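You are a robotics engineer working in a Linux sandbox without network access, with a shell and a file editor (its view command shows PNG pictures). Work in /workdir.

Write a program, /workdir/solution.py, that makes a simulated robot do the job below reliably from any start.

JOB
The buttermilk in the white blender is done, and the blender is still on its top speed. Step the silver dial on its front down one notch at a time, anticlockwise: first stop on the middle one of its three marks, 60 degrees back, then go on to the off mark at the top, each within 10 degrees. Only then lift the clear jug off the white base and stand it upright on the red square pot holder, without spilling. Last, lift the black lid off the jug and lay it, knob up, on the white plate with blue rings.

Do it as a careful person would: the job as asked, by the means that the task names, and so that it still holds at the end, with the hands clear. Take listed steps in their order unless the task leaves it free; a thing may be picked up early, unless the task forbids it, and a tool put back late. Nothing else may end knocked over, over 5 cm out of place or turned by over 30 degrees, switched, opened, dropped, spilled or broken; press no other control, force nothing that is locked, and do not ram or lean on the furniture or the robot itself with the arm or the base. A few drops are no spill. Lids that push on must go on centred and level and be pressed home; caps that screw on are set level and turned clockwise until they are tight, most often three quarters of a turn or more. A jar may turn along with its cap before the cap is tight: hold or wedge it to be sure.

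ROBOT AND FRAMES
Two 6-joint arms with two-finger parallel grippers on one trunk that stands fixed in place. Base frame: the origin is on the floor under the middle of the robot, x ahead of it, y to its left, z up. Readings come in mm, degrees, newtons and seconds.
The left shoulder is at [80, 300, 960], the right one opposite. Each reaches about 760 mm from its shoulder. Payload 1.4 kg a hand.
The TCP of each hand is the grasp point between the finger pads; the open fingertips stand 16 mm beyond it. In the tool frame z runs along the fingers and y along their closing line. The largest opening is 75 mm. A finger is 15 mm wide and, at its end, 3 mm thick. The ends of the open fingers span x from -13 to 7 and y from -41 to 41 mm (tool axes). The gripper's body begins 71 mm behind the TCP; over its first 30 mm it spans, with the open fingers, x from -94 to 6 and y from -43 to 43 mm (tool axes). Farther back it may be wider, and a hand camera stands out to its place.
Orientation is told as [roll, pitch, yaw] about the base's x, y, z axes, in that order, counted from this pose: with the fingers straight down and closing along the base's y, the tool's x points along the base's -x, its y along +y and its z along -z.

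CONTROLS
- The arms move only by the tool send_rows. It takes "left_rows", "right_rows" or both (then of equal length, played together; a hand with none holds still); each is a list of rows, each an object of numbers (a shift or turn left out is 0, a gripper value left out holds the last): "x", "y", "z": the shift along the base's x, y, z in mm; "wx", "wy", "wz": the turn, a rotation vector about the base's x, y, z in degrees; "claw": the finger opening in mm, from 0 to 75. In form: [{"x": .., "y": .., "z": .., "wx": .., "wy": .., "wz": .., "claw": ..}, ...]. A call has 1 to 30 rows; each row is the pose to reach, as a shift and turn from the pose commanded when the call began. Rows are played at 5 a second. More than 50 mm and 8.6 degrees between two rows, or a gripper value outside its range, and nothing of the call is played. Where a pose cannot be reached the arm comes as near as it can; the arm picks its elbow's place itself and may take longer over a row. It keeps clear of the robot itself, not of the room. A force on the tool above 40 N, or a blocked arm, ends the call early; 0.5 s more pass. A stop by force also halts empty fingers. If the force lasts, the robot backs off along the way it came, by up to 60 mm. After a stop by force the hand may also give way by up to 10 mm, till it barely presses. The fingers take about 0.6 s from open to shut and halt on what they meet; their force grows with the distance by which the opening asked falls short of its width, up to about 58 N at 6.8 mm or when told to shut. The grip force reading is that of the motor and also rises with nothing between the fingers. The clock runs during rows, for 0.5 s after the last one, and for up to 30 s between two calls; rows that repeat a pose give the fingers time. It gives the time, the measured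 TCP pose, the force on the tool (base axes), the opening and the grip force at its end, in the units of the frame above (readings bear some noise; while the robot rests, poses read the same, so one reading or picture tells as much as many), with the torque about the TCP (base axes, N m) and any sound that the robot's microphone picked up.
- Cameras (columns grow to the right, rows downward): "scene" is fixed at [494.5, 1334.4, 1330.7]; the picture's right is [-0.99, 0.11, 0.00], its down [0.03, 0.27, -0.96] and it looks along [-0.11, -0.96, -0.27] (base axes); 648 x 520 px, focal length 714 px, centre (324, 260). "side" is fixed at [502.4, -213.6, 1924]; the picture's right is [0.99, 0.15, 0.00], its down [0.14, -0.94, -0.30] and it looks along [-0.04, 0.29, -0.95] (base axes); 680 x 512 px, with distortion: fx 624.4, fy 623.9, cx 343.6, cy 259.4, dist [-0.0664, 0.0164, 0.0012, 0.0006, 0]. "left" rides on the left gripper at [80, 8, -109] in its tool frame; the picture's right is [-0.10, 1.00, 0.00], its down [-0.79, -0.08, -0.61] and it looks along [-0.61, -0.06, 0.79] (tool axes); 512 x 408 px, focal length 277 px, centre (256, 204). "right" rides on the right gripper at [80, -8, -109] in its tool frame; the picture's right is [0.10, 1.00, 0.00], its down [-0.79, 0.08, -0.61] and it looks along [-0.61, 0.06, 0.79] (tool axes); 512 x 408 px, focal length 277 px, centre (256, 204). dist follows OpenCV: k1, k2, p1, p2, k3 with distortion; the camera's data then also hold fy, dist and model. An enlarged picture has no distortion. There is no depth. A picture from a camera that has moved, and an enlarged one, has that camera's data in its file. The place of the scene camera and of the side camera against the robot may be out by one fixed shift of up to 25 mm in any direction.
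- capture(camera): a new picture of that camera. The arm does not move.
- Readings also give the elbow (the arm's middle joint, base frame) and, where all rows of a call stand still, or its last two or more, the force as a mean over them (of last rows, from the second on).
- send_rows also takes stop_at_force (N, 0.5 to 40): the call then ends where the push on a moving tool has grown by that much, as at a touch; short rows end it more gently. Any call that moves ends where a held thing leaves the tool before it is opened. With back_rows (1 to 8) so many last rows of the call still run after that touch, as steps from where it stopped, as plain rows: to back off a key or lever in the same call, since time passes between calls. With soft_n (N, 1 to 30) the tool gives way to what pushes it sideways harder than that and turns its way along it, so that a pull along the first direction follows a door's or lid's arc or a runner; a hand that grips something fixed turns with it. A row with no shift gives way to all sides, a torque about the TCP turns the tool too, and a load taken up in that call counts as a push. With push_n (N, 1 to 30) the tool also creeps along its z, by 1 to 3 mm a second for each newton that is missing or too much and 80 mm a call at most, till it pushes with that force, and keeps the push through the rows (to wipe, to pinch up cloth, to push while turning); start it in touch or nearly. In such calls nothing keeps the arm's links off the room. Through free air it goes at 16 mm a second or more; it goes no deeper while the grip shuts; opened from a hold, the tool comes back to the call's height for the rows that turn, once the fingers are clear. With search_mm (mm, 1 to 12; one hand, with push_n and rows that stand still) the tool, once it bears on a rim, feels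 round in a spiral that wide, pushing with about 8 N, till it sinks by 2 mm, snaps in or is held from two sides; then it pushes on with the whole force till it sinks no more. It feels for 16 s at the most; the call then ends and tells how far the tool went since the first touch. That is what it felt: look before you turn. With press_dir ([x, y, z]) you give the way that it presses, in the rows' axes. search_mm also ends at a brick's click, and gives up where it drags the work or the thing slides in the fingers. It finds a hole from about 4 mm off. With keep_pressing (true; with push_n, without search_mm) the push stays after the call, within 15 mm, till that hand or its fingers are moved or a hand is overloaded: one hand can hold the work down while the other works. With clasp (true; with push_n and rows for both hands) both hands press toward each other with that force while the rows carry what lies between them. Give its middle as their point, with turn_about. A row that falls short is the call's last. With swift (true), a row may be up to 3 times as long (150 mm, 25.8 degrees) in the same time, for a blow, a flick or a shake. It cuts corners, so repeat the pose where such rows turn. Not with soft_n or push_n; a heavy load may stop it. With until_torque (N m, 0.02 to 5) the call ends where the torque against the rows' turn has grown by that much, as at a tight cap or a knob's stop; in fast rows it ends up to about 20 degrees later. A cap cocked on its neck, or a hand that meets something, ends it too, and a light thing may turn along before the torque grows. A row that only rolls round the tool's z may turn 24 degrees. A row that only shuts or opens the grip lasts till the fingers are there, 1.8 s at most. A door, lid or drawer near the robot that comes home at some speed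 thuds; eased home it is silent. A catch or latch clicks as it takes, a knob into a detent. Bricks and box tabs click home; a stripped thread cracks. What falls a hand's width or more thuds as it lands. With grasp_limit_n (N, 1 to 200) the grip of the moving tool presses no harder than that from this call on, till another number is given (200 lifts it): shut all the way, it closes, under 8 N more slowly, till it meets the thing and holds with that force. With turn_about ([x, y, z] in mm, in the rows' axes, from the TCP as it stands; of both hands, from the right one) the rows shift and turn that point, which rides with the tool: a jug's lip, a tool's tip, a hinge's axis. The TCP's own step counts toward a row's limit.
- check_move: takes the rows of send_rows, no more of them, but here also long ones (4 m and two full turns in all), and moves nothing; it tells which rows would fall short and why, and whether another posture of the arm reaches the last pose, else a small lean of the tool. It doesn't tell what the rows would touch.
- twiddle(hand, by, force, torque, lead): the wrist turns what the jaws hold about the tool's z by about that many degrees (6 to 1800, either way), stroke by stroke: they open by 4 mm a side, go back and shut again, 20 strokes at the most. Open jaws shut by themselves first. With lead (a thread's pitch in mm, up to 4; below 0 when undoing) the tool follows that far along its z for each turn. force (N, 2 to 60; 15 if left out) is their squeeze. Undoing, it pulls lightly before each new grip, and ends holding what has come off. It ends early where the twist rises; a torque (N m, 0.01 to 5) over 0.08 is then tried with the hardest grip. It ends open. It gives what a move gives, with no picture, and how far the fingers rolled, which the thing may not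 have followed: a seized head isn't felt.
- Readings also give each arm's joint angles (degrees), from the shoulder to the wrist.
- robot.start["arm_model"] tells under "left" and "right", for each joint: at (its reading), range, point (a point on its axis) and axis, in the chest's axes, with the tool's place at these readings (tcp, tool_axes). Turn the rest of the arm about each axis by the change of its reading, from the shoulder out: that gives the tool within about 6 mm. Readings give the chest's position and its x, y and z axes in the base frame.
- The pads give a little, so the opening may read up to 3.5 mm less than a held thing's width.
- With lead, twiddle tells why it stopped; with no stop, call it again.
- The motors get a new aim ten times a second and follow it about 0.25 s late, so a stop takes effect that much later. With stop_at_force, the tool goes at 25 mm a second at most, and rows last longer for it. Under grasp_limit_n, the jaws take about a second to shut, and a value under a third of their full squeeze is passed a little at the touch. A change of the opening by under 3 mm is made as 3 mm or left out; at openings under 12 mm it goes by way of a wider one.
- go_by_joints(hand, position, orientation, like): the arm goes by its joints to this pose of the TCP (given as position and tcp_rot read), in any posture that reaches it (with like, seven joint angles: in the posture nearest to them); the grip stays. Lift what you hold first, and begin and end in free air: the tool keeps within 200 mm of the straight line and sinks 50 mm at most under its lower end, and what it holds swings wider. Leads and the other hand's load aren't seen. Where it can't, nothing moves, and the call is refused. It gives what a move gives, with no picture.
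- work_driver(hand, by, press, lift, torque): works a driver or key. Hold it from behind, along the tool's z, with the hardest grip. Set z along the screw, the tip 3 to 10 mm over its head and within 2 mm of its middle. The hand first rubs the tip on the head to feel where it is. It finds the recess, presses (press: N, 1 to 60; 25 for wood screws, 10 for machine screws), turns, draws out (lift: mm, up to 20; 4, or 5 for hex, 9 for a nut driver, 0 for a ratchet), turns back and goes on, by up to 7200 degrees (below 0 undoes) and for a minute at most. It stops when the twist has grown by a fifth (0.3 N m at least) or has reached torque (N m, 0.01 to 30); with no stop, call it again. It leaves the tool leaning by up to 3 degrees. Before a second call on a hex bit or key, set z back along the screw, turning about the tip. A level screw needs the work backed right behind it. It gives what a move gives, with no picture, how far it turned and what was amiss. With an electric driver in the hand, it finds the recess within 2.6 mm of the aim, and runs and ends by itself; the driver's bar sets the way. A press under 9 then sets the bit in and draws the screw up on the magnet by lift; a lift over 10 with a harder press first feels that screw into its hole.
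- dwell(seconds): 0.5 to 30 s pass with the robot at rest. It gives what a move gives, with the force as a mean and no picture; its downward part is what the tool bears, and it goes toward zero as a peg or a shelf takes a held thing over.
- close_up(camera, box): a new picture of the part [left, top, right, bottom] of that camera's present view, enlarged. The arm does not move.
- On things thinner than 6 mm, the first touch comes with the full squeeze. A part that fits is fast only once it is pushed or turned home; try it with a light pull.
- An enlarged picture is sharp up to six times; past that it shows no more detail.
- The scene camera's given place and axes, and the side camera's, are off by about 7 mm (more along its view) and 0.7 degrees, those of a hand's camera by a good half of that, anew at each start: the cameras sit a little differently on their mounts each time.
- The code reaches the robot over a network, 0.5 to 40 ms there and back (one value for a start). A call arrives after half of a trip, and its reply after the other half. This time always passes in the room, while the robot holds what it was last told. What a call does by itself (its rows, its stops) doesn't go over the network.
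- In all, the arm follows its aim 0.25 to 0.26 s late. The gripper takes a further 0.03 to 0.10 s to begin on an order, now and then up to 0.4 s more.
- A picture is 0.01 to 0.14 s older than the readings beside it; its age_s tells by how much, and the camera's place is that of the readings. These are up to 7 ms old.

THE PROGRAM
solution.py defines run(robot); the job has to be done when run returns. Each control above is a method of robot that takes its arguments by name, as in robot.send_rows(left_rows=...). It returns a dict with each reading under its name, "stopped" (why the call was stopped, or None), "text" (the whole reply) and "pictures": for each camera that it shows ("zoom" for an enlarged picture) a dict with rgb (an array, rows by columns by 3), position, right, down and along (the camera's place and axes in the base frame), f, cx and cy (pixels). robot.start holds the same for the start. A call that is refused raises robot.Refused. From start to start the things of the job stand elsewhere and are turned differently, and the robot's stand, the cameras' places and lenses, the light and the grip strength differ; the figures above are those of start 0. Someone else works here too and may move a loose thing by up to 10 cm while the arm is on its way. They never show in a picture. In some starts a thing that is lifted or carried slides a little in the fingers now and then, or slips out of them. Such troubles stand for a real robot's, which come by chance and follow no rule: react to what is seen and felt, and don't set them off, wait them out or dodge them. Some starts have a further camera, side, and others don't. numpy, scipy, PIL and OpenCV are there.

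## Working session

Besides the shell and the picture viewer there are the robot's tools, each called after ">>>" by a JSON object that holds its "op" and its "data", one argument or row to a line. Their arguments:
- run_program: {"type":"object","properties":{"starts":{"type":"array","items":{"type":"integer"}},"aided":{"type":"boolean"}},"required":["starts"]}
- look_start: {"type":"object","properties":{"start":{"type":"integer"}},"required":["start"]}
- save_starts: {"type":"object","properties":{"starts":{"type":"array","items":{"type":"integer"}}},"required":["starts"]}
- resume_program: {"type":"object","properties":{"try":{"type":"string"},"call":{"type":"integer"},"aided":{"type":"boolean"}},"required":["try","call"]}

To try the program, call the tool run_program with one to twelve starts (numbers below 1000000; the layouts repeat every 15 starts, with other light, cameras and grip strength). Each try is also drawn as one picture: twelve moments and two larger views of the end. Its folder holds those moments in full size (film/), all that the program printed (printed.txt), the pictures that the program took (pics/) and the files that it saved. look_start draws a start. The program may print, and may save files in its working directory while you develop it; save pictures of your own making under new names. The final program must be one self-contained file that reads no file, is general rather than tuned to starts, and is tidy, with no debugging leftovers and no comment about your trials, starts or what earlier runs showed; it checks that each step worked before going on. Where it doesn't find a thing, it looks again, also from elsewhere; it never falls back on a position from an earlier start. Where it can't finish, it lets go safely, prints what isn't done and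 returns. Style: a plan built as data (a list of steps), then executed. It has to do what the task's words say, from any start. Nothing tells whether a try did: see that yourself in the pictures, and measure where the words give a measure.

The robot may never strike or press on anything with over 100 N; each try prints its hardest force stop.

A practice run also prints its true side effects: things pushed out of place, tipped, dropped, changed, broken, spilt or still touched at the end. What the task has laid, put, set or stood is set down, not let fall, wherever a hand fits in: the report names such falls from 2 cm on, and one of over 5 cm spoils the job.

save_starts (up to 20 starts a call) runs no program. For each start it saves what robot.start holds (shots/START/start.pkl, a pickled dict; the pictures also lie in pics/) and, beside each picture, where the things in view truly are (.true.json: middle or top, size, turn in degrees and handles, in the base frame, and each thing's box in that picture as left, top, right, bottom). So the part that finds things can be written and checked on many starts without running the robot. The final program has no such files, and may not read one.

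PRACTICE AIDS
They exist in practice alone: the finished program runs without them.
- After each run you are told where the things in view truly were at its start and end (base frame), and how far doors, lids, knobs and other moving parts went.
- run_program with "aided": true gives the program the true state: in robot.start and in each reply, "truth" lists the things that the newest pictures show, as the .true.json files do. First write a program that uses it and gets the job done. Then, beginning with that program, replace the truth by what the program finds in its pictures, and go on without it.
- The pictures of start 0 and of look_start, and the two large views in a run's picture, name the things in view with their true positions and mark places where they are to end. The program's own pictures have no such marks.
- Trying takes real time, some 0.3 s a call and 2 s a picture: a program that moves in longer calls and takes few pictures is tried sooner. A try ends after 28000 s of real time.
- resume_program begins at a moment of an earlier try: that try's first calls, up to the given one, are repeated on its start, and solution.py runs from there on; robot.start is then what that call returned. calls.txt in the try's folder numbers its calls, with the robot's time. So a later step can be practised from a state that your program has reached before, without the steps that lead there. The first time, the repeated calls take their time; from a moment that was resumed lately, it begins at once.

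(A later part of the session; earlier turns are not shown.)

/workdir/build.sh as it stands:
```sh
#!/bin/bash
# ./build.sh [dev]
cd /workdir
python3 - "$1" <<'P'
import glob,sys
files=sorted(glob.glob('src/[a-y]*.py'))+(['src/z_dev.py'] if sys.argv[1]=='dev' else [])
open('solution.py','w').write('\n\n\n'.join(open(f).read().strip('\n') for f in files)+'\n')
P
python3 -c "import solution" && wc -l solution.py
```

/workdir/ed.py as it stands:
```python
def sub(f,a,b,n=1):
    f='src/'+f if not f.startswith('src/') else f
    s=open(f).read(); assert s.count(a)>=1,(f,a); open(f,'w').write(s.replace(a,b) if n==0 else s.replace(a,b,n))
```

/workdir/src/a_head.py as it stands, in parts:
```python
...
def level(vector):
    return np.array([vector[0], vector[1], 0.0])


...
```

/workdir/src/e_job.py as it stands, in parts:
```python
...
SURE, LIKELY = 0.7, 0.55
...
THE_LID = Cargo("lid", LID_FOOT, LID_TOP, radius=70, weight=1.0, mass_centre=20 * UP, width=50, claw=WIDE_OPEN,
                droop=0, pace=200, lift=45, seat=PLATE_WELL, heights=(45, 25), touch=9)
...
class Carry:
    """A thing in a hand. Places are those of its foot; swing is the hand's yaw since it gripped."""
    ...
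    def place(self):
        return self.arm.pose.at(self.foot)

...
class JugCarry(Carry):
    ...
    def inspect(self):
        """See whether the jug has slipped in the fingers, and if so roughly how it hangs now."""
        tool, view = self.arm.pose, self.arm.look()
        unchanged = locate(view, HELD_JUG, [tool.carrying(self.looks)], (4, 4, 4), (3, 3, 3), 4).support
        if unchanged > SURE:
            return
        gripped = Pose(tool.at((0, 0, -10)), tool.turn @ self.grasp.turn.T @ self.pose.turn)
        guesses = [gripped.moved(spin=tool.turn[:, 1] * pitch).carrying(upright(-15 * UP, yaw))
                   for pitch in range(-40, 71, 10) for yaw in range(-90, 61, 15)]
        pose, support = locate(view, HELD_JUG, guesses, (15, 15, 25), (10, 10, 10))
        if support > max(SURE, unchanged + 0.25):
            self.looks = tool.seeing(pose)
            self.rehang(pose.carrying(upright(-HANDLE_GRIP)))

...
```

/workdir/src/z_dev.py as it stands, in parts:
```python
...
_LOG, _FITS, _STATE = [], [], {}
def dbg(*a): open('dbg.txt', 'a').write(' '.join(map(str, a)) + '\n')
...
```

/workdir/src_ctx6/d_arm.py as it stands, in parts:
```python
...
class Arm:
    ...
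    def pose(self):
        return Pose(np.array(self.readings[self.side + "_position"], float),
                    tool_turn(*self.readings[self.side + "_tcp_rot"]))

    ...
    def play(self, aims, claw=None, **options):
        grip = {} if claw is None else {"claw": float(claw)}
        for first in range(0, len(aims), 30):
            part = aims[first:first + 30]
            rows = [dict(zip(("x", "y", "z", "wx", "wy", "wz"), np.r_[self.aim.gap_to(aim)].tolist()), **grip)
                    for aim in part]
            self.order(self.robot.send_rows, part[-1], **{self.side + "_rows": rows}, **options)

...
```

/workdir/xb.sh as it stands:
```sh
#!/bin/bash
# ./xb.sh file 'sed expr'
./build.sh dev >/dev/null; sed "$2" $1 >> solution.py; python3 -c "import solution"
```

View /workdir/v/a.png

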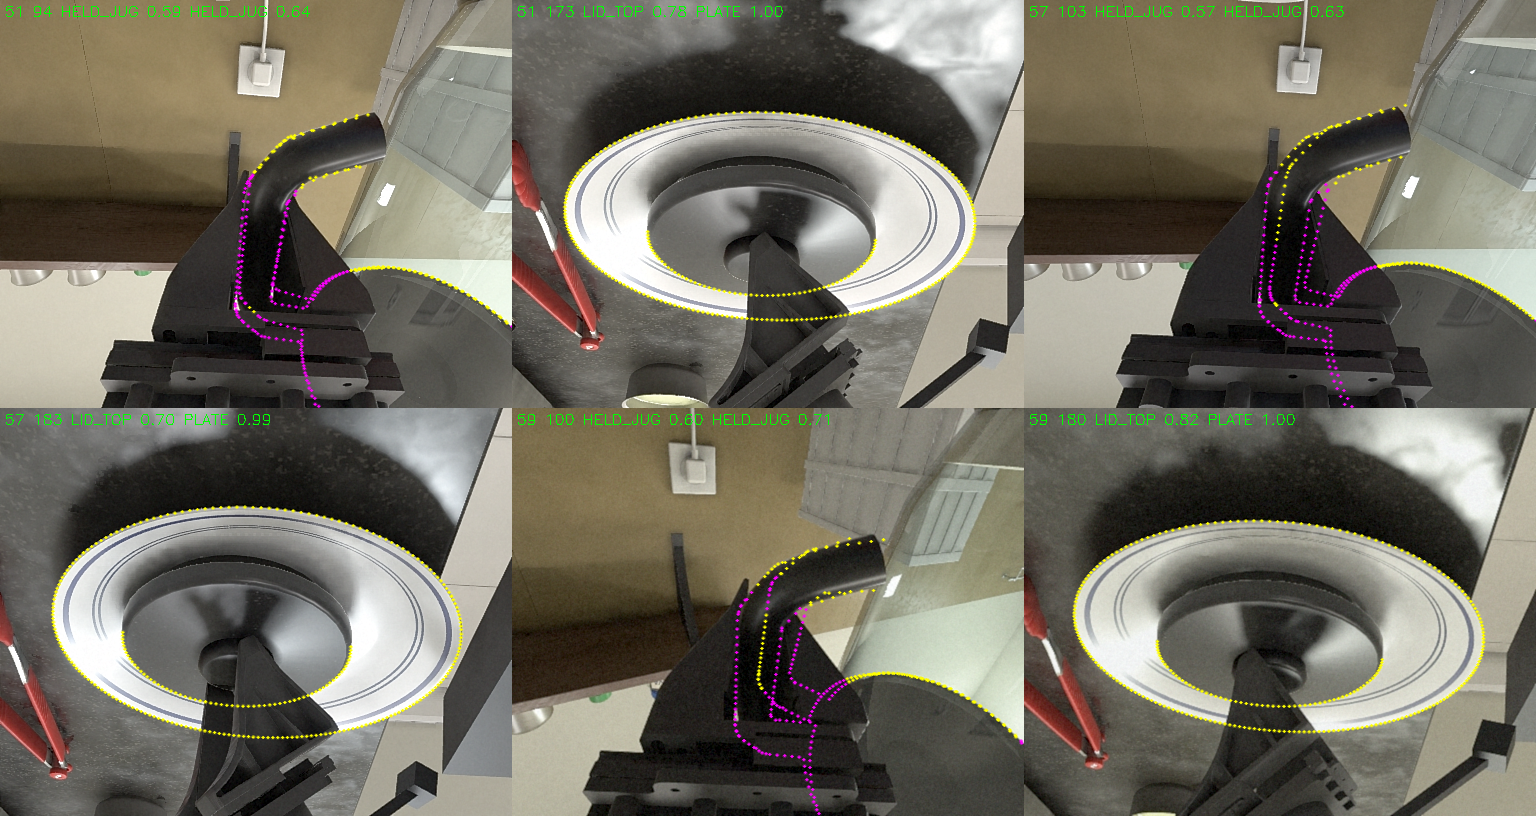

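```bash
cd /workdir; python3 - <<'P'
from ed import sub
sub('e_job.py','''        if unchanged > SURE:
            return
''','''        if unchanged > 0.5:
            return
''')
sub('e_job.py','if support > max(SURE, unchanged + 0.25):','if support > max(LIKELY, unchanged + 0.2):')
P
cat > x4.py <<'P'


# ---- experiment: let the lid go on the way
_bear2 = Carry.bear
def bear2(c, aim, *a):
    if c.cargo is THE_LID and not _STATE.get('inj'):
        mode = _STATE.setdefault('mode', MODE_); up = c.place[2] - c.pose.place[2]
        if (mode == 0 and up > 25) or (mode == 1 and up < -120) or (mode == 2 and np.linalg.norm(level(c.place - c.pose.place)) > 100):
            _STATE['inj'] = 1; dbg('INJECT', mode, up)
            c.arm.play([c.arm.aim] * 2, 62); c.arm.play([c.arm.aim], 0)
    _bear2(c, aim, *a)
Carry.bear = bear2
P
./xb.sh x4.py 's/MODE_/0/'
```

```text
(no output)
```

>>> {"op": "run_program", "data": {
  "starts": [51,52,62],
  "aided": true
}}

```text
start 51: the program ran to its end; ended at 214 s after 227 calls; force stops 0; side effects: none; picture: runs/033_start51/film.png
truly, at the start (base frame, mm): mixer grinder speed dial middle [577.0, -60.0, 885.0], turned to 120.0 degrees (shut 0.0, open 120.0); blender jug middle [670.0, -85.0, 1053.0], turned -90.0 degrees; pot holder middle [512.0, 119.0, 806.0], turned 0.0 degrees; blender lid middle [670.0, -60.0, 1162.0], turned -90.0 degrees; dinner plate middle [331.0, 369.0, 812.0], turned 0.0 degrees; tongs middle [515.0, 425.0, 815.0], turned -87.0 degrees; chilli middle [450.0, -100.0, 810.0], turned -80.0 degrees; chilli middle [485.0, -100.0, 810.0], turned -88.0 degrees; chilli middle [520.0, -100.0, 810.0], turned -96.0 degrees; cinnamon jar middle [685.0, 305.0, 923.0], turned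 180.0 degrees; oil spoon middle [565.0, 500.0, 807.0], turned 82.0 degrees; dish cloth middle [303.0, -3.0, 801.0], its own corners [[224.0, 82.0, 801.0], [219.0, -77.0, 801.0], [378.0, -84.0, 801.0], [383.0, 75.0, 801.0]], 100% lying open; paprika jar middle [690.0, 305.0, 1045.0], turned 180.0 degrees; oil jar middle [722.0, 437.0, 874.0], turned -72.0 degrees; lid middle [722.0, 437.0, 940.0], turned -72.0 degrees; wooden spatula middle [687.0, 506.0, 869.0], turned -178.0 degrees
truly, at the end (base frame, mm): mixer grinder speed dial middle [577.0, -60.0, 885.0], turned to 0.5 degrees (shut 0.0, open 120.0); blender jug middle [522.0, 94.0, 912.0], turned -85.0 degrees; pot holder middle [521.0, 131.0, 806.0], turned 1.0 degrees; blender lid middle [332.0, 371.0, 822.0], turned -56.0 degrees; dinner plate middle [331.0, 369.0, 812.0], turned 1.0 degrees; paprika jar middle [690.0, 305.0, 1045.0], turned 180.0 degrees; tongs middle [515.0, 425.0, 815.0], turned -87.0 degrees; chilli middle [450.0, -100.0, 810.0], turned -80.0 degrees; chilli middle [485.0, -100.0, 810.0], turned -88.0 degrees; cinnamon jar middle [685.0, 305.0, 923.0], turned 180.0 degrees; chilli middle [520.0, -100.0, 810.0], turned -96.0 degrees; oil spoon middle [565.0, 500.0, 807.0], turned 82.0 degrees; lid middle [722.0, 437.0, 940.0], turned -72.0 degrees; dish cloth middle [303.0, -3.0, 801.0], its own corners [[224.0, 82.0, 801.0], [219.0, -77.0, 801.0], [378.0, -84.0, 801.0], [383.0, 75.0, 801.0]], 100% lying open; mixer grinder drive middle [670.0, -60.0, 946.0], turned to 128662.3 degrees (shut 0.0, open 180.0); black pepper jar middle [780.0, 305.0, 1045.0], turned 180.0 degrees
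truly, parts that move: mixer grinder speed dial turns from 0 (shut) to 120 (open) degrees: 120 at the start, 0.5 to 120 on the way, 0.5 at the end; kitchen scale tare button slides from 0 (shut) to 2 (open) mm: -0 at the start, -0 to -0 on the way, -0 at the end; second right drawers drawer slides from 0 (shut) to 475 (open) mm: 0 at the start, 0 to 0 on the way, 0 at the end; mixer grinder drive turns from 0 (shut) to 180 (open) degrees: 128662 at the start, 128662 to 128662 on the way, 128662 at the end
Trouble: the lid slipped out of the fingers.
Done.

start 52: the program ran to its end; ended at 215 s after 215 calls; force stops 0; side effects: none; picture: runs/033_start52/film.png
truly, at the start (base frame, mm): mixer grinder speed dial middle [577.0, -60.0, 885.0], turned to 120.0 degrees (shut 0.0, open 120.0); blender jug middle [670.0, -85.0, 1053.0], turned -90.0 degrees; pot holder middle [547.0, 127.0, 806.0], turned 177.0 degrees; blender lid middle [670.0, -60.0, 1162.0], turned -90.0 degrees; dinner plate middle [310.0, 386.0, 812.0], turned 102.0 degrees; tongs middle [515.0, 425.0, 815.0], turned -87.0 degrees; chilli middle [450.0, -100.0, 810.0], turned -80.0 degrees; chilli middle [485.0, -100.0, 810.0], turned -88.0 degrees; chilli middle [520.0, -100.0, 810.0], turned -96.0 degrees; cinnamon jar middle [685.0, 305.0, 923.0], turned 180.0 degrees; oil spoon middle [565.0, 500.0, 807.0], turned 82.0 degrees; lid middle [685.0, 305.0, 957.0], turned 180.0 degrees; top right drawers drawer middle [441.0, 50.0, 688.0], slid to 0.0 (shut 0.0, open 475.0); dish cloth middle [303.0, -3.0, 801.0], its own corners [[224.0, 82.0, 801.0], [219.0, -77.0, 801.0], [378.0, -84.0, 801.0], [383.0, 75.0, 801.0]], 100% lying open; paprika jar middle [690.0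, 305.0, 1045.0], turned 180.0 degrees; lid middle [690.0, 305.0, 1079.0], turned 180.0 degrees
truly, at the end (base frame, mm): mixer grinder speed dial middle [577.0, -60.0, 885.0], turned to 0.3 degrees (shut 0.0, open 120.0); blender jug middle [551.0, 117.0, 913.0], turned -106.0 degrees; pot holder middle [552.0, 131.0, 806.0], turned 177.0 degrees; blender lid middle [318.0, 396.0, 823.0], turned -108.0 degrees; dinner plate middle [310.0, 386.0, 812.0], turned 102.0 degrees; lid middle [690.0, 305.0, 1079.0], turned 180.0 degrees; tongs middle [515.0, 425.0, 815.0], turned -87.0 degrees; paprika jar middle [690.0, 305.0, 1045.0], turned 180.0 degrees; lid middle [685.0, 305.0, 957.0], turned 180.0 degrees; chilli middle [450.0, -100.0, 810.0], turned -80.0 degrees; chilli middle [485.0, -100.0, 810.0], turned -88.0 degrees; cinnamon jar middle [685.0, 305.0, 923.0], turned 180.0 degrees; chilli middle [520.0, -100.0, 810.0], turned -96.0 degrees; oil spoon middle [565.0, 500.0, 807.0], turned 82.0 degrees; lid middle [722.0, 437.0, 940.0], turned -72.0 degrees; dish cloth middle [303.0, -3.0, 801.0], its own corners [[224.0, 82.0, 801.0], [219.0, -77.0, 801.0], [378.0, -84.0, 801.0], [383.0, 75.0, 801.0]], 100% lying open
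truly, parts that move: mixer grinder speed dial turns from 0 (shut) to 120 (open) degrees: 120 at the start, 0.3 to 120 on the way, 0.3 at the end; top right drawers drawer slides from 0 (shut) to 475 (open) mm: 0 at the start, 0 to 0 on the way, 0 at the end; kitchen scale tare button slides from 0 (shut) to 2 (open) mm: -0 at the start, -0 to -0 on the way, -0 at the end; second right drawers drawer slides from 0 (shut) to 475 (open) mm: 0 at the start, 0 to 0 on the way, 0 at the end; mixer grinder drive turns from 0 (shut) to 180 (open) degrees: 129382 at the start, 129382 to 129382 on the way, 129382 at the end; right pot cupboard door turns from 0 (shut) to 108 (open) degrees: 0 at the start, 0 to 0 on the way, 0 at the end
Trouble: the lid slipped out of the fingers.
Done.

start 62: the program ran to its end; ended at 215 s after 221 calls; force stops 0; side effects: none; picture: runs/033_start62/film.png
truly, at the start (base frame, mm): mixer grinder speed dial middle [627.0, -60.0, 885.0], turned to 120.0 degrees (shut 0.0, open 120.0); blender jug middle [720.0, -85.0, 1053.0], turned -90.0 degrees; pot holder middle [620.0, 142.0, 806.0], turned 92.0 degrees; blender lid middle [720.0, -60.0, 1162.0], turned -90.0 degrees; dinner plate middle [384.0, 348.0, 812.0], turned 89.0 degrees; tongs middle [565.0, 425.0, 815.0], turned -87.0 degrees; chilli middle [500.0, -100.0, 810.0], turned -80.0 degrees; chilli middle [535.0, -100.0, 810.0], turned -88.0 degrees; chilli middle [570.0, -100.0, 810.0], turned -96.0 degrees; dish cloth middle [353.0, -3.0, 801.0], its own corners [[274.0, 82.0, 801.0], [269.0, -77.0, 801.0], [428.0, -84.0, 801.0], [433.0, 75.0, 801.0]], 100% lying open; oil spoon middle [615.0, 500.0, 807.0], turned 82.0 degrees; top right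 drawers drawer middle [491.0, 50.0, 688.0], slid to 0.0 (shut 0.0, open 475.0); cinnamon jar middle [735.0, 305.0, 923.0], turned 180.0 degrees; lid middle [735.0, 305.0, 957.0], turned 180.0 degrees; paprika jar middle [740.0, 305.0, 1045.0], turned 180.0 degrees; lid middle [740.0, 305.0, 1079.0], turned 180.0 degrees
truly, at the end (base frame, mm): mixer grinder speed dial middle [627.0, -60.0, 885.0], turned to 0.3 degrees (shut 0.0, open 120.0); blender jug middle [641.0, 116.0, 912.0], turned -76.0 degrees; pot holder middle [620.0, 140.0, 806.0], turned 92.0 degrees; blender lid middle [396.0, 345.0, 823.0], turned -86.0 degrees; dinner plate middle [384.0, 348.0, 812.0], turned 89.0 degrees; tongs middle [565.0, 425.0, 815.0], turned -87.0 degrees; chilli middle [500.0, -100.0, 810.0], turned -80.0 degrees; lid middle [740.0, 305.0, 1079.0], turned 180.0 degrees; paprika jar middle [740.0, 305.0, 1045.0], turned 180.0 degrees; chilli middle [535.0, -100.0, 810.0], turned -88.0 degrees; lid middle [735.0, 305.0, 957.0], turned 180.0 degrees; chilli middle [570.0, -100.0, 810.0], turned -96.0 degrees; dish cloth middle [353.0, -3.0, 801.0], its own corners [[274.0, 82.0, 801.0], [269.0, -77.0, 801.0], [428.0, -84.0, 801.0], [433.0, 75.0, 801.0]], 100% lying open; cinnamon jar middle [735.0, 305.0, 923.0], turned 180.0 degrees
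truly, parts that move: mixer grinder speed dial turns from 0 (shut) to 120 (open) degrees: 120 at the start, 0.3 to 120 on the way, 0.3 at the end; top right drawers drawer slides from 0 (shut) to 475 (open) mm: 0 at the start, 0 to 0 on the way, 0 at the end; kitchen scale tare button slides from 0 (shut) to 2 (open) mm: -0 at the start, -0 to -0 on the way, -0 at the end; mixer grinder drive turns from 0 (shut) to 180 (open) degrees: 120656 at the start, 120656 to 120656 on the way, 120656 at the end
Trouble: the lid slipped out of the fingers.
Done.
```

```bash
cd /workdir; for s in 51 52 62; do echo "-- $s"; awk '/INJECT/{f=1} f' runs/033_start$s/dbg.txt | grep -E "INJECT|TRUE blender lid|fit LID |^==" | head -22 | cut -c1-120 | grep -v "== \(rest\|withdraw\|watch\|put\)" | uniq | head -14; done; ./xb.sh x4.py 's/MODE_/2/'
```

```text
-- 51
INJECT 0 47.75651194033969
      TRUE blender lid [516.0, 120.0, 1022.0] tilt 1 yaw -86.0 z [1000.0, 1044.0]  [[516.0, 120.0, 1036.0]]
== find_lid
      TRUE blender lid [516.0, 120.0, 1022.0] tilt 1 yaw -86.0 z [1000.0, 1044.0]  [[516.0, 120.0, 1036.0]]
    fit LID 0.78 at [516.  114.5 998. ] moved [-1.7 -6.  -1. ] rot [-2.5  1.2  0. ] 0.6s
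== take_lid
      TRUE blender lid [516.0, 120.0, 1022.0] tilt 1 yaw -86.0 z [1000.0, 1044.0]  [[516.0, 120.0, 1036.0]]
    fit LID 0.86 at [516.  118.3 998.2] moved [0.1 3.8 0.2] rot [-2.3  1.4 -0. ] 0.4s
      TRUE blender lid [516.0, 120.0, 1022.0] tilt 1 yaw -86.0 z [1000.0, 1044.0]  [[516.0, 120.0, 1036.0]]
    fit LID 0.87 at [516.4 119.7 998.7] moved [0.4 1.4 0.5] rot [-2.3  1.5 -0. ] 0.7s
== lift
== set_down
      TRUE blender lid [335.0, 400.0, 1064.0] tilt 1 yaw -56.0 z [1043.0, 1085.0]  [[335.0, 399.0, 1078.0]]
      TRUE blender lid [336.0, 400.0, 873.0] tilt 1 yaw -56.0 z [852.0, 894.0]  [[336.0, 400.0, 886.0]]
-- 52
INJECT 0 51.77814048417349
      TRUE blender lid [562.0, 145.0, 1022.0] tilt 1 yaw -109.0 z [1000.0, 1044.0]  [[563.0, 145.0, 1036.0]]
== find_lid
      TRUE blender lid [562.0, 145.0, 1022.0] tilt 1 yaw -109.0 z [1000.0, 1044.0]  [[563.0, 145.0, 1036.0]]
    fit LID 0.82 at [ 570.9  136.6 1019.4] moved [ 4.8 -5.   5.8] rot [-1.4 -2.6  0. ] 0.7s
== take_lid
      TRUE blender lid [562.0, 145.0, 1022.0] tilt 1 yaw -109.0 z [1000.0, 1044.0]  [[563.0, 145.0, 1036.0]]
    fit LID 0.86 at [ 567.   138.5 1015.9] moved [-3.9  1.9 -3.5] rot [-1.4 -2.3  0. ] 0.4s
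      TRUE blender lid [562.0, 145.0, 1022.0] tilt 1 yaw -109.0 z [1000.0, 1044.0]  [[563.0, 145.0, 1036.0]]
    fit LID 0.89 at [ 566.4  140.  1013.7] moved [-0.6  1.6 -2.1] rot [-1.5 -2.2 -0. ] 0.5s
== lift
== set_down
      TRUE blender lid [311.0, 390.0, 1063.0] tilt 5 yaw -108.0 z [1037.0, 1089.0]  [[311.0, 392.0, 1077.0]]
      TRUE blender lid [313.0, 391.0, 867.0] tilt 4 yaw -108.0 z [841.0, 894.0]  [[313.0, 392.0, 881.0]]
-- 62
INJECT 0 48.43966434201093
      TRUE blender lid [636.0, 142.0, 1022.0] tilt 1 yaw -76.0 z [1001.0, 1044.0]  [[636.0, 142.0, 1036.0]]
== find_lid
      TRUE blender lid [636.0, 142.0, 1022.0] tilt 1 yaw -76.0 z [1001.0, 1044.0]  [[636.0, 142.0, 1036.0]]
    fit LID 0.80 at [637.6 141.2 992.2] moved [-3.7 -1.9 -3.2] rot [ 0.5  2.9 -0. ] 0.7s
== take_lid
      TRUE blender lid [636.0, 142.0, 1022.0] tilt 1 yaw -76.0 z [1001.0, 1044.0]  [[636.0, 142.0, 1036.0]]
    fit LID 0.81 at [639.  141.1 994.6] moved [ 1.4 -0.1  2.3] rot [0.4 2.8 0. ] 0.4s
      TRUE blender lid [636.0, 142.0, 1022.0] tilt 1 yaw -76.0 z [1001.0, 1044.0]  [[636.0, 142.0, 1036.0]]
    fit LID 0.85 at [639.4 143.1 995.7] moved [0.4 2.  1.1] rot [0.4 2.8 0. ] 0.5s
== lift
== set_down
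      TRUE blender lid [377.0, 370.0, 1060.0] tilt 2 yaw -85.0 z [1038.0, 1083.0]  [[377.0, 369.0, 1074.0]]
      TRUE blender lid [376.0, 368.0, 874.0] tilt 2 yaw -85.0 z [851.0, 896.0]  [[376.0, 368.0, 887.0]]
```

>>> {"op": "run_program", "data": {
  "starts": [53,57,62],
  "aided": true
}}

```text
start 53: the program ran to its end; ended at 246 s after 233 calls; force stops 0; side effects: mixer lid was dropped, not set down; blender lid was let fall 24 cm into its place; picture: runs/034_start53/film.png
truly, at the start (base frame, mm): mixer grinder speed dial middle [577.0, -10.0, 885.0], turned to 120.0 degrees (shut 0.0, open 120.0); blender jug middle [670.0, -35.0, 1053.0], turned -90.0 degrees; pot holder middle [480.0, 150.0, 806.0], turned -90.0 degrees; blender lid middle [670.0, -10.0, 1162.0], turned -90.0 degrees; dinner plate middle [300.0, 396.0, 812.0], turned 1.0 degrees; tongs middle [515.0, 475.0, 815.0], turned -87.0 degrees; chilli middle [450.0, -50.0, 810.0], turned -80.0 degrees; chilli middle [485.0, -50.0, 810.0], turned -88.0 degrees; dish cloth middle [303.0, 47.0, 801.0], its own corners [[224.0, 132.0, 801.0], [219.0, -27.0, 801.0], [378.0, -34.0, 801.0], [383.0, 125.0, 801.0]], 100% lying open; top right drawers drawer middle [441.0, 100.0, 688.0], slid to 0.0 (shut 0.0, open 475.0); chilli middle [520.0, -50.0, 810.0], turned -96.0 degrees; oil spoon middle [565.0, 550.0, 807.0], turned 82.0 degrees; turmeric jar middle [765.0, 355.0, 923.0], turned 180.0 degrees; oil jar middle [722.0, 487.0, 874.0], turned -72.0 degrees; second right drawers drawer middle [441.0, 100.0, 566.0], slid to 0.0 (shut 0.0, open 475.0); lid middle [765.0, 355.0, 957.0], turned 180.0 degrees
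truly, at the end (base frame, mm): mixer grinder speed dial middle [577.0, -10.0, 885.0], turned to 0.3 degrees (shut 0.0, open 120.0); blender jug middle [481.0, 138.0, 913.0], turned -67.0 degrees; pot holder middle [483.0, 153.0, 806.0], turned -90.0 degrees; blender lid middle [292.0, 454.0, 824.0], turned 91.0 degrees; dinner plate middle [300.0, 396.0, 812.0], turned 1.0 degrees; tongs middle [515.0, 475.0, 815.0], turned -87.0 degrees; lid middle [780.0, 355.0, 1079.0], turned -180.0 degrees; lid middle [722.0, 487.0, 940.0], turned -72.0 degrees; black pepper jar middle [780.0, 355.0, 1045.0], turned 180.0 degrees; lid middle [765.0, 355.0, 957.0], turned 180.0 degrees; oil spoon middle [565.0, 550.0, 807.0], turned 82.0 degrees; spice rack middle [778.0, 357.0, 951.0], turned -90.0 degrees; turmeric jar middle [765.0, 355.0, 923.0], turned 180.0 degrees; chilli middle [450.0, -50.0, 810.0], turned -80.0 degrees; dish cloth middle [303.0, 47.0, 801.0], its own corners [[224.0, 132.0, 801.0], [219.0, -27.0, 801.0], [378.0, -34.0, 801.0], [383.0, 125.0, 801.0]], 100% lying open; oil jar middle [722.0, 487.0, 874.0], turned -72.0 degrees
truly, parts that move: mixer grinder speed dial turns from 0 (shut) to 120 (open) degrees: 120 at the start, 0.3 to 120 on the way, 0.3 at the end; top right drawers drawer slides from 0 (shut) to 475 (open) mm: 0 at the start, 0 to 0 on the way, 0 at the end; second right drawers drawer slides from 0 (shut) to 475 (open) mm: 0 at the start, 0 to 0 on the way, 0 at the end; kitchen scale tare button slides from 0 (shut) to 2 (open) mm: -0 at the start, -0 to -0 on the way, -0 at the end; mixer grinder drive turns from 0 (shut) to 180 (open) degrees: 120507 at the start, 120507 to 120507 on the way, 120507 at the end; right pot cupboard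 door turns from 0 (shut) to 108 (open) degrees: 0 at the start, 0 to 0 on the way, 0 at the end
Trouble: the lid slipped out of the fingers.
Trouble: the lid is not where it was seen.
Trouble: the lid is not where it was seen.
Trouble: the left hand is held up.
Not done: lay the lid on the plate; take the hands clear.

start 57: the program ran to its end; ended at 258 s after 246 calls; force stops 0; side effects: mixer lid was dropped, not set down; blender lid was let fall 20 cm into its place; picture: runs/034_start57/film.png
truly, at the start (base frame, mm): mixer grinder speed dial middle [577.0, -60.0, 885.0], turned to 120.0 degrees (shut 0.0, open 120.0); blender jug middle [670.0, -85.0, 1053.0], turned -90.0 degrees; pot holder middle [479.0, 63.0, 806.0], turned 100.0 degrees; blender lid middle [670.0, -60.0, 1162.0], turned -90.0 degrees; dinner plate middle [309.0, 328.0, 812.0], turned -83.0 degrees; tongs middle [515.0, 425.0, 815.0], turned -87.0 degrees; chilli middle [450.0, -100.0, 810.0], turned -80.0 degrees; chilli middle [485.0, -100.0, 810.0], turned -88.0 degrees; chilli middle [520.0, -100.0, 810.0], turned -96.0 degrees; cinnamon jar middle [685.0, 305.0, 923.0], turned 180.0 degrees; oil spoon middle [565.0, 500.0, 807.0], turned 82.0 degrees; lid middle [685.0, 305.0, 957.0], turned 180.0 degrees; top right drawers drawer middle [441.0, 50.0, 688.0], slid to 0.0 (shut 0.0, open 475.0); dish cloth middle [303.0, -3.0, 801.0], its own corners [[224.0, 82.0, 801.0], [219.0, -77.0, 801.0], [378.0, -84.0, 801.0], [383.0, 75.0, 801.0]], 100% lying open; paprika jar middle [690.0, 305.0, 1045.0], turned 180.0 degrees; lid middle [690.0, 305.0, 1079.0], turned 180.0 degrees
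truly, at the end (base frame, mm): mixer grinder speed dial middle [577.0, -60.0, 885.0], turned to 0.2 degrees (shut 0.0, open 120.0); blender jug middle [507.0, 43.0, 912.0], turned -87.0 degrees; pot holder middle [486.0, 70.0, 806.0], turned 99.0 degrees; blender lid middle [392.0, 197.0, 824.0], turned 143.0 degrees; dinner plate middle [309.0, 328.0, 812.0], turned -83.0 degrees; lid middle [690.0, 305.0, 1079.0], turned 180.0 degrees; paprika jar middle [690.0, 305.0, 1045.0], turned 180.0 degrees; tongs middle [515.0, 425.0, 815.0], turned -87.0 degrees; lid middle [685.0, 305.0, 957.0], turned 180.0 degrees; chilli middle [450.0, -100.0, 810.0], turned -80.0 degrees; chilli middle [485.0, -100.0, 810.0], turned -88.0 degrees; cinnamon jar middle [685.0, 305.0, 923.0], turned 180.0 degrees; chilli middle [520.0, -100.0, 810.0], turned -96.0 degrees; oil spoon middle [565.0, 500.0, 807.0], turned 82.0 degrees; lid middle [722.0, 437.0, 940.0], turned -72.0 degrees; dish cloth middle [303.0, -3.0, 801.0], its own corners [[224.0, 82.0, 801.0], [219.0, -77.0, 801.0], [378.0, -84.0, 801.0], [383.0, 75.0, 801.0]], 100% lying open
truly, parts that move: mixer grinder speed dial turns from 0 (shut) to 120 (open) degrees: 120 at the start, 0.2 to 120 on the way, 0.2 at the end; top right drawers drawer slides from 0 (shut) to 475 (open) mm: 0 at the start, 0 to 0 on the way, 0 at the end; kitchen scale tare button slides from 0 (shut) to 2 (open) mm: -0 at the start, -0 to -0 on the way, -0 at the end; second right drawers drawer slides from 0 (shut) to 475 (open) mm: 0 at the start, 0 to 0 on the way, 0 at the end; mixer grinder drive turns from 0 (shut) to 180 (open) degrees: 116581 at the start, 116581 to 116581 on the way, 116581 at the end
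Trouble: the lid slipped out of the fingers.
Trouble: the lid is not where it was seen.
Trouble: the fingers missed the lid.
Trouble: the lid is not where it was seen.
Not done: lay the lid on the plate; take the hands clear.

start 62: the program ran to its end; ended at 235 s after 241 calls; force stops 0; side effects: none; picture: runs/034_start62/film.png
truly, at the start (base frame, mm): mixer grinder speed dial middle [627.0, -60.0, 885.0], turned to 120.0 degrees (shut 0.0, open 120.0); blender jug middle [720.0, -85.0, 1053.0], turned -90.0 degrees; pot holder middle [620.0, 142.0, 806.0], turned 92.0 degrees; blender lid middle [720.0, -60.0, 1162.0], turned -90.0 degrees; dinner plate middle [384.0, 348.0, 812.0], turned 89.0 degrees; tongs middle [565.0, 425.0, 815.0], turned -87.0 degrees; chilli middle [500.0, -100.0, 810.0], turned -80.0 degrees; chilli middle [535.0, -100.0, 810.0], turned -88.0 degrees; chilli middle [570.0, -100.0, 810.0], turned -96.0 degrees; dish cloth middle [353.0, -3.0, 801.0], its own corners [[274.0, 82.0, 801.0], [269.0, -77.0, 801.0], [428.0, -84.0, 801.0], [433.0, 75.0, 801.0]], 100% lying open; oil spoon middle [615.0, 500.0, 807.0], turned 82.0 degrees; top right drawers drawer middle [491.0, 50.0, 688.0], slid to 0.0 (shut 0.0, open 475.0); cinnamon jar middle [735.0, 305.0, 923.0], turned 180.0 degrees; lid middle [735.0, 305.0, 957.0], turned 180.0 degrees; paprika jar middle [740.0, 305.0, 1045.0], turned 180.0 degrees; lid middle [740.0, 305.0, 1079.0], turned 180.0 degrees
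truly, at the end (base frame, mm): mixer grinder speed dial middle [627.0, -60.0, 885.0], turned to 0.0 degrees (shut 0.0, open 120.0); blender jug middle [638.0, 117.0, 912.0], turned -87.0 degrees; pot holder middle [620.0, 141.0, 806.0], turned 92.0 degrees; blender lid middle [380.0, 349.0, 822.0], turned -6.0 degrees; dinner plate middle [384.0, 348.0, 812.0], turned 89.0 degrees; tongs middle [565.0, 425.0, 815.0], turned -87.0 degrees; chilli middle [500.0, -100.0, 810.0], turned -80.0 degrees; lid middle [740.0, 305.0, 1079.0], turned 180.0 degrees; paprika jar middle [740.0, 305.0, 1045.0], turned 180.0 degrees; chilli middle [535.0, -100.0, 810.0], turned -88.0 degrees; lid middle [735.0, 305.0, 957.0], turned 180.0 degrees; chilli middle [570.0, -100.0, 810.0], turned -96.0 degrees; cinnamon jar middle [735.0, 305.0, 923.0], turned 180.0 degrees; dish cloth middle [353.0, -3.0, 801.0], its own corners [[274.0, 82.0, 801.0], [269.0, -77.0, 801.0], [428.0, -84.0, 801.0], [433.0, 75.0, 801.0]], 100% lying open
truly, parts that move: mixer grinder speed dial turns from 0 (shut) to 120 (open) degrees: 120 at the start, 0 to 120 on the way, 0 at the end; top right drawers drawer slides from 0 (shut) to 475 (open) mm: 0 at the start, 0 to 0 on the way, 0 at the end; kitchen scale tare button slides from 0 (shut) to 2 (open) mm: -0 at the start, -0 to -0 on the way, -0 at the end; mixer grinder drive turns from 0 (shut) to 180 (open) degrees: 123963 at the start, 123963 to 123963 on the way, 123963 at the end
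Trouble: the lid slipped out of the fingers.
Done.
```

```bash
cd /workdir; for s in 53 57 62; do echo "-- $s"; awk '/INJECT/{f=1} f' runs/034_start$s/dbg.txt | grep -E "INJECT|TRUE blender lid|fit LID |PRINT" | cut -c1-110 | sed 's/ *TRUE blender lid/T/; s/ z \[.*//; s/ moved \[[^]]*\]//; s/ [0-9.]*s$//' | awk '!(/^T/ && seen[$0]++)' | head -20; done; python3 fv.py 034 53,57,62 LID:3,LID:5 3 0.9
```

```text
-- 53
INJECT 2 43.958433771367936
PRINT Trouble: the lid slipped out of the fingers.
T [292.0, 454.0, 824.0] tilt 176 yaw 91.0
    fit LID 0.41 at [265.8 418.8 828.3] rot [ 3.7 -3.2 38.9]
    fit LID 0.37 at [292.9 432.5 829.5] rot [ 0.1  0.9 38.9]
    fit LID 0.36 at [ 453.8 -190.8  785.3] moved  rot [-0.1 -1.4 -0. ]
    fit LID 0.41 at [ 443.9 -134.2  814.3] moved  rot [ 4.3 -2.6 -0. ]
    fit LID 0.62 at [319.5 494.8 784.5] moved  rot [-1.1 12.6  0. ]
    fit LID 0.37 at [315.2 482.  796.3] rot [ 2.3  6.7 -0.3]
    fit LID 0.68 at [296.2 463.5 799.5] rot [ 6.   5.4 -0.7]
    fit LID 0.44 at [315.1 477.8 811.3] rot [ 4.1  4.  -0.7]
PRINT Trouble: the lid is not where it was seen.
    fit LID 0.50 at [313.1 476.  802.7] rot [ 6.4  1.2 -1. ]
    fit LID 0.66 at [301.6 465.3 800.2] rot [10.8  3.1 -1.1]
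    fit LID 0.48 at [303.3 461.8 814.4] rot [ 9.3  2.1 -1.1]
PRINT Trouble: the lid is not where it was seen.
    fit LID 0.61 at [307.6 467.5 805.7] rot [11.6  1.5 -1.2]
PRINT Trouble: the left hand is held up.
PRINT Not done: lay the lid on the plate; take the hands clear.
-- 57
INJECT 2 43.09222232043339
PRINT Trouble: the lid slipped out of the fingers.
T [395.0, 193.0, 824.0] tilt 170 yaw 144.0
    fit LID 0.28 at [529.3  53.8 967.8] rot [ 4.3  3.3 -0. ]
    fit LID 0.28 at [ 487.2   93.8 1021.8] rot [ 4.9  3.  -0.1]
    fit LID 0.53 at [406.2 148.3 780.2] moved  rot [ 3.  4. -0.]
    fit LID 0.62 at [390.  177.  798.8] moved  rot [ 5.3  3.5 -0. ]
    fit LID 0.56 at [395.2 191.9 796.8] rot [ 8.3  3.9 -0.1]
    fit LID 0.54 at [409.7 193.1 797.5] rot [ 8.8  5.1 -0. ]
PRINT Trouble: the lid is not where it was seen.
    fit LID 0.55 at [412.6 187.2 785.7] rot [ 8.8  4.5 -0. ]
    fit LID 0.56 at [395.9 197.5 804.7] rot [ 8.6  4.5 -0. ]
    fit LID 0.61 at [396.1 198.2 805. ] rot [ 8.7  4.3 -0.1]
PRINT Trouble: the fingers missed the lid.
T [392.0, 197.0, 824.0] tilt 169 yaw 143.0
    fit LID 0.56 at [389.2 197.8 798.8] rot [ 9.6  5.  -0. ]
    fit LID 0.50 at [392.7 199.6 803.6] rot [ 9.3  4.9 -0. ]
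PRINT Trouble: the lid is not where it was seen.
PRINT Not done: lay the lid on the plate; take the hands clear.
-- 62
INJECT 2 44.97441349873691
PRINT Trouble: the lid slipped out of the fingers.
T [500.0, 165.0, 824.0] tilt 4 yaw -37.0
    fit LID 0.24 at [432.9 356.1 832.5] rot [-1.8  2.4 -9.9]
    fit LID 0.19 at [411.6 385.1 836.5] rot [  0.7   2.6 -10. ]
    fit LID 0.59 at [498.4 163.6 794.3] moved  rot [-3.  -0.9 -0. ]
    fit LID 0.60 at [503.4 163.5 792.6] rot [-2.7 -1.9  0. ]
    fit LID 0.60 at [503.2 162.1 796.1] rot [-2.7 -1.6  0. ]
    fit LID 0.63 at [503.1 163.9 797.2] rot [-2.3 -1.3  0. ]
T [379.0, 362.0, 875.0] tilt 5 yaw -6.0
T [377.0, 363.0, 875.0] tilt 5 yaw -6.0
T [386.0, 350.0, 855.0] tilt 5 yaw -7.0
T [384.0, 350.0, 827.0] tilt 4 yaw -6.0
T [380.0, 349.0, 822.0] tilt 0 yaw -6.0
PRINT Done.
```

View /workdir/v/a.png

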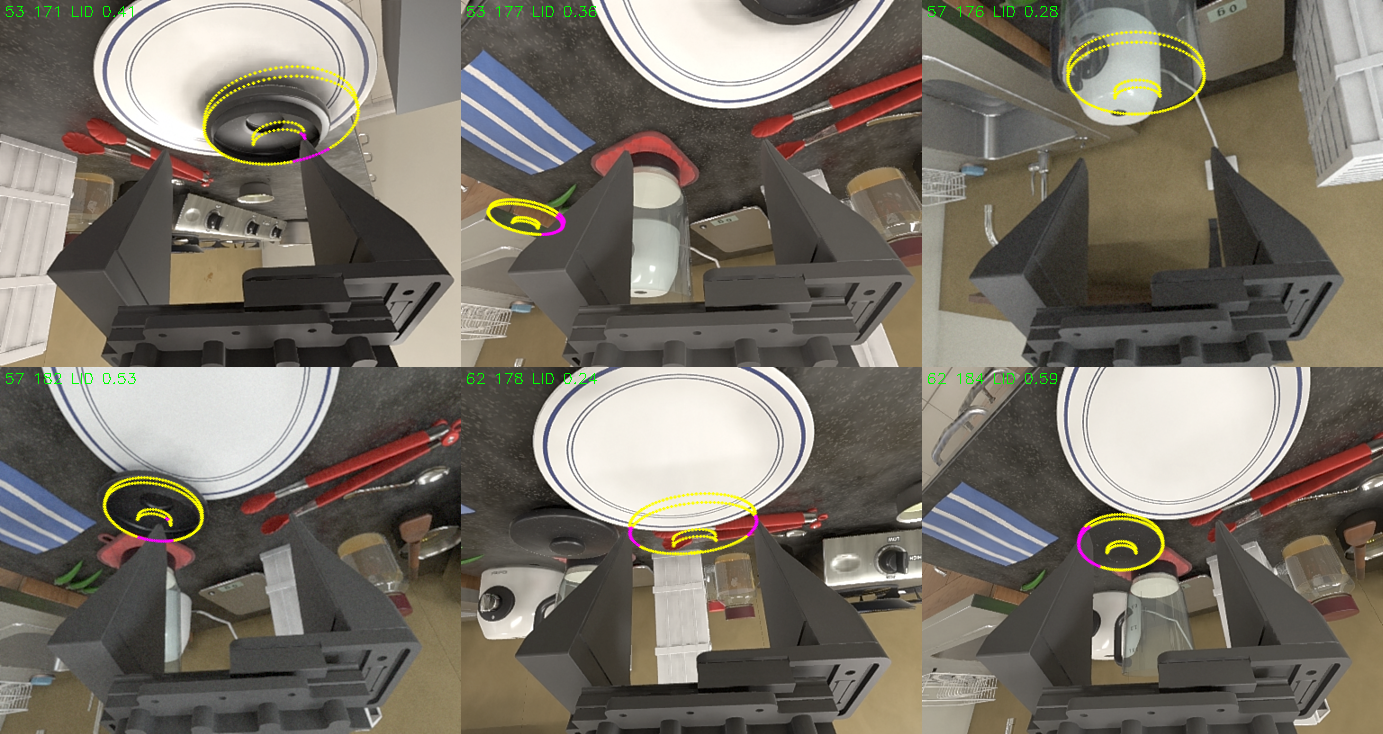

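```bash
cd /workdir; ./build.sh dev
```

```text
1217 solution.py
```

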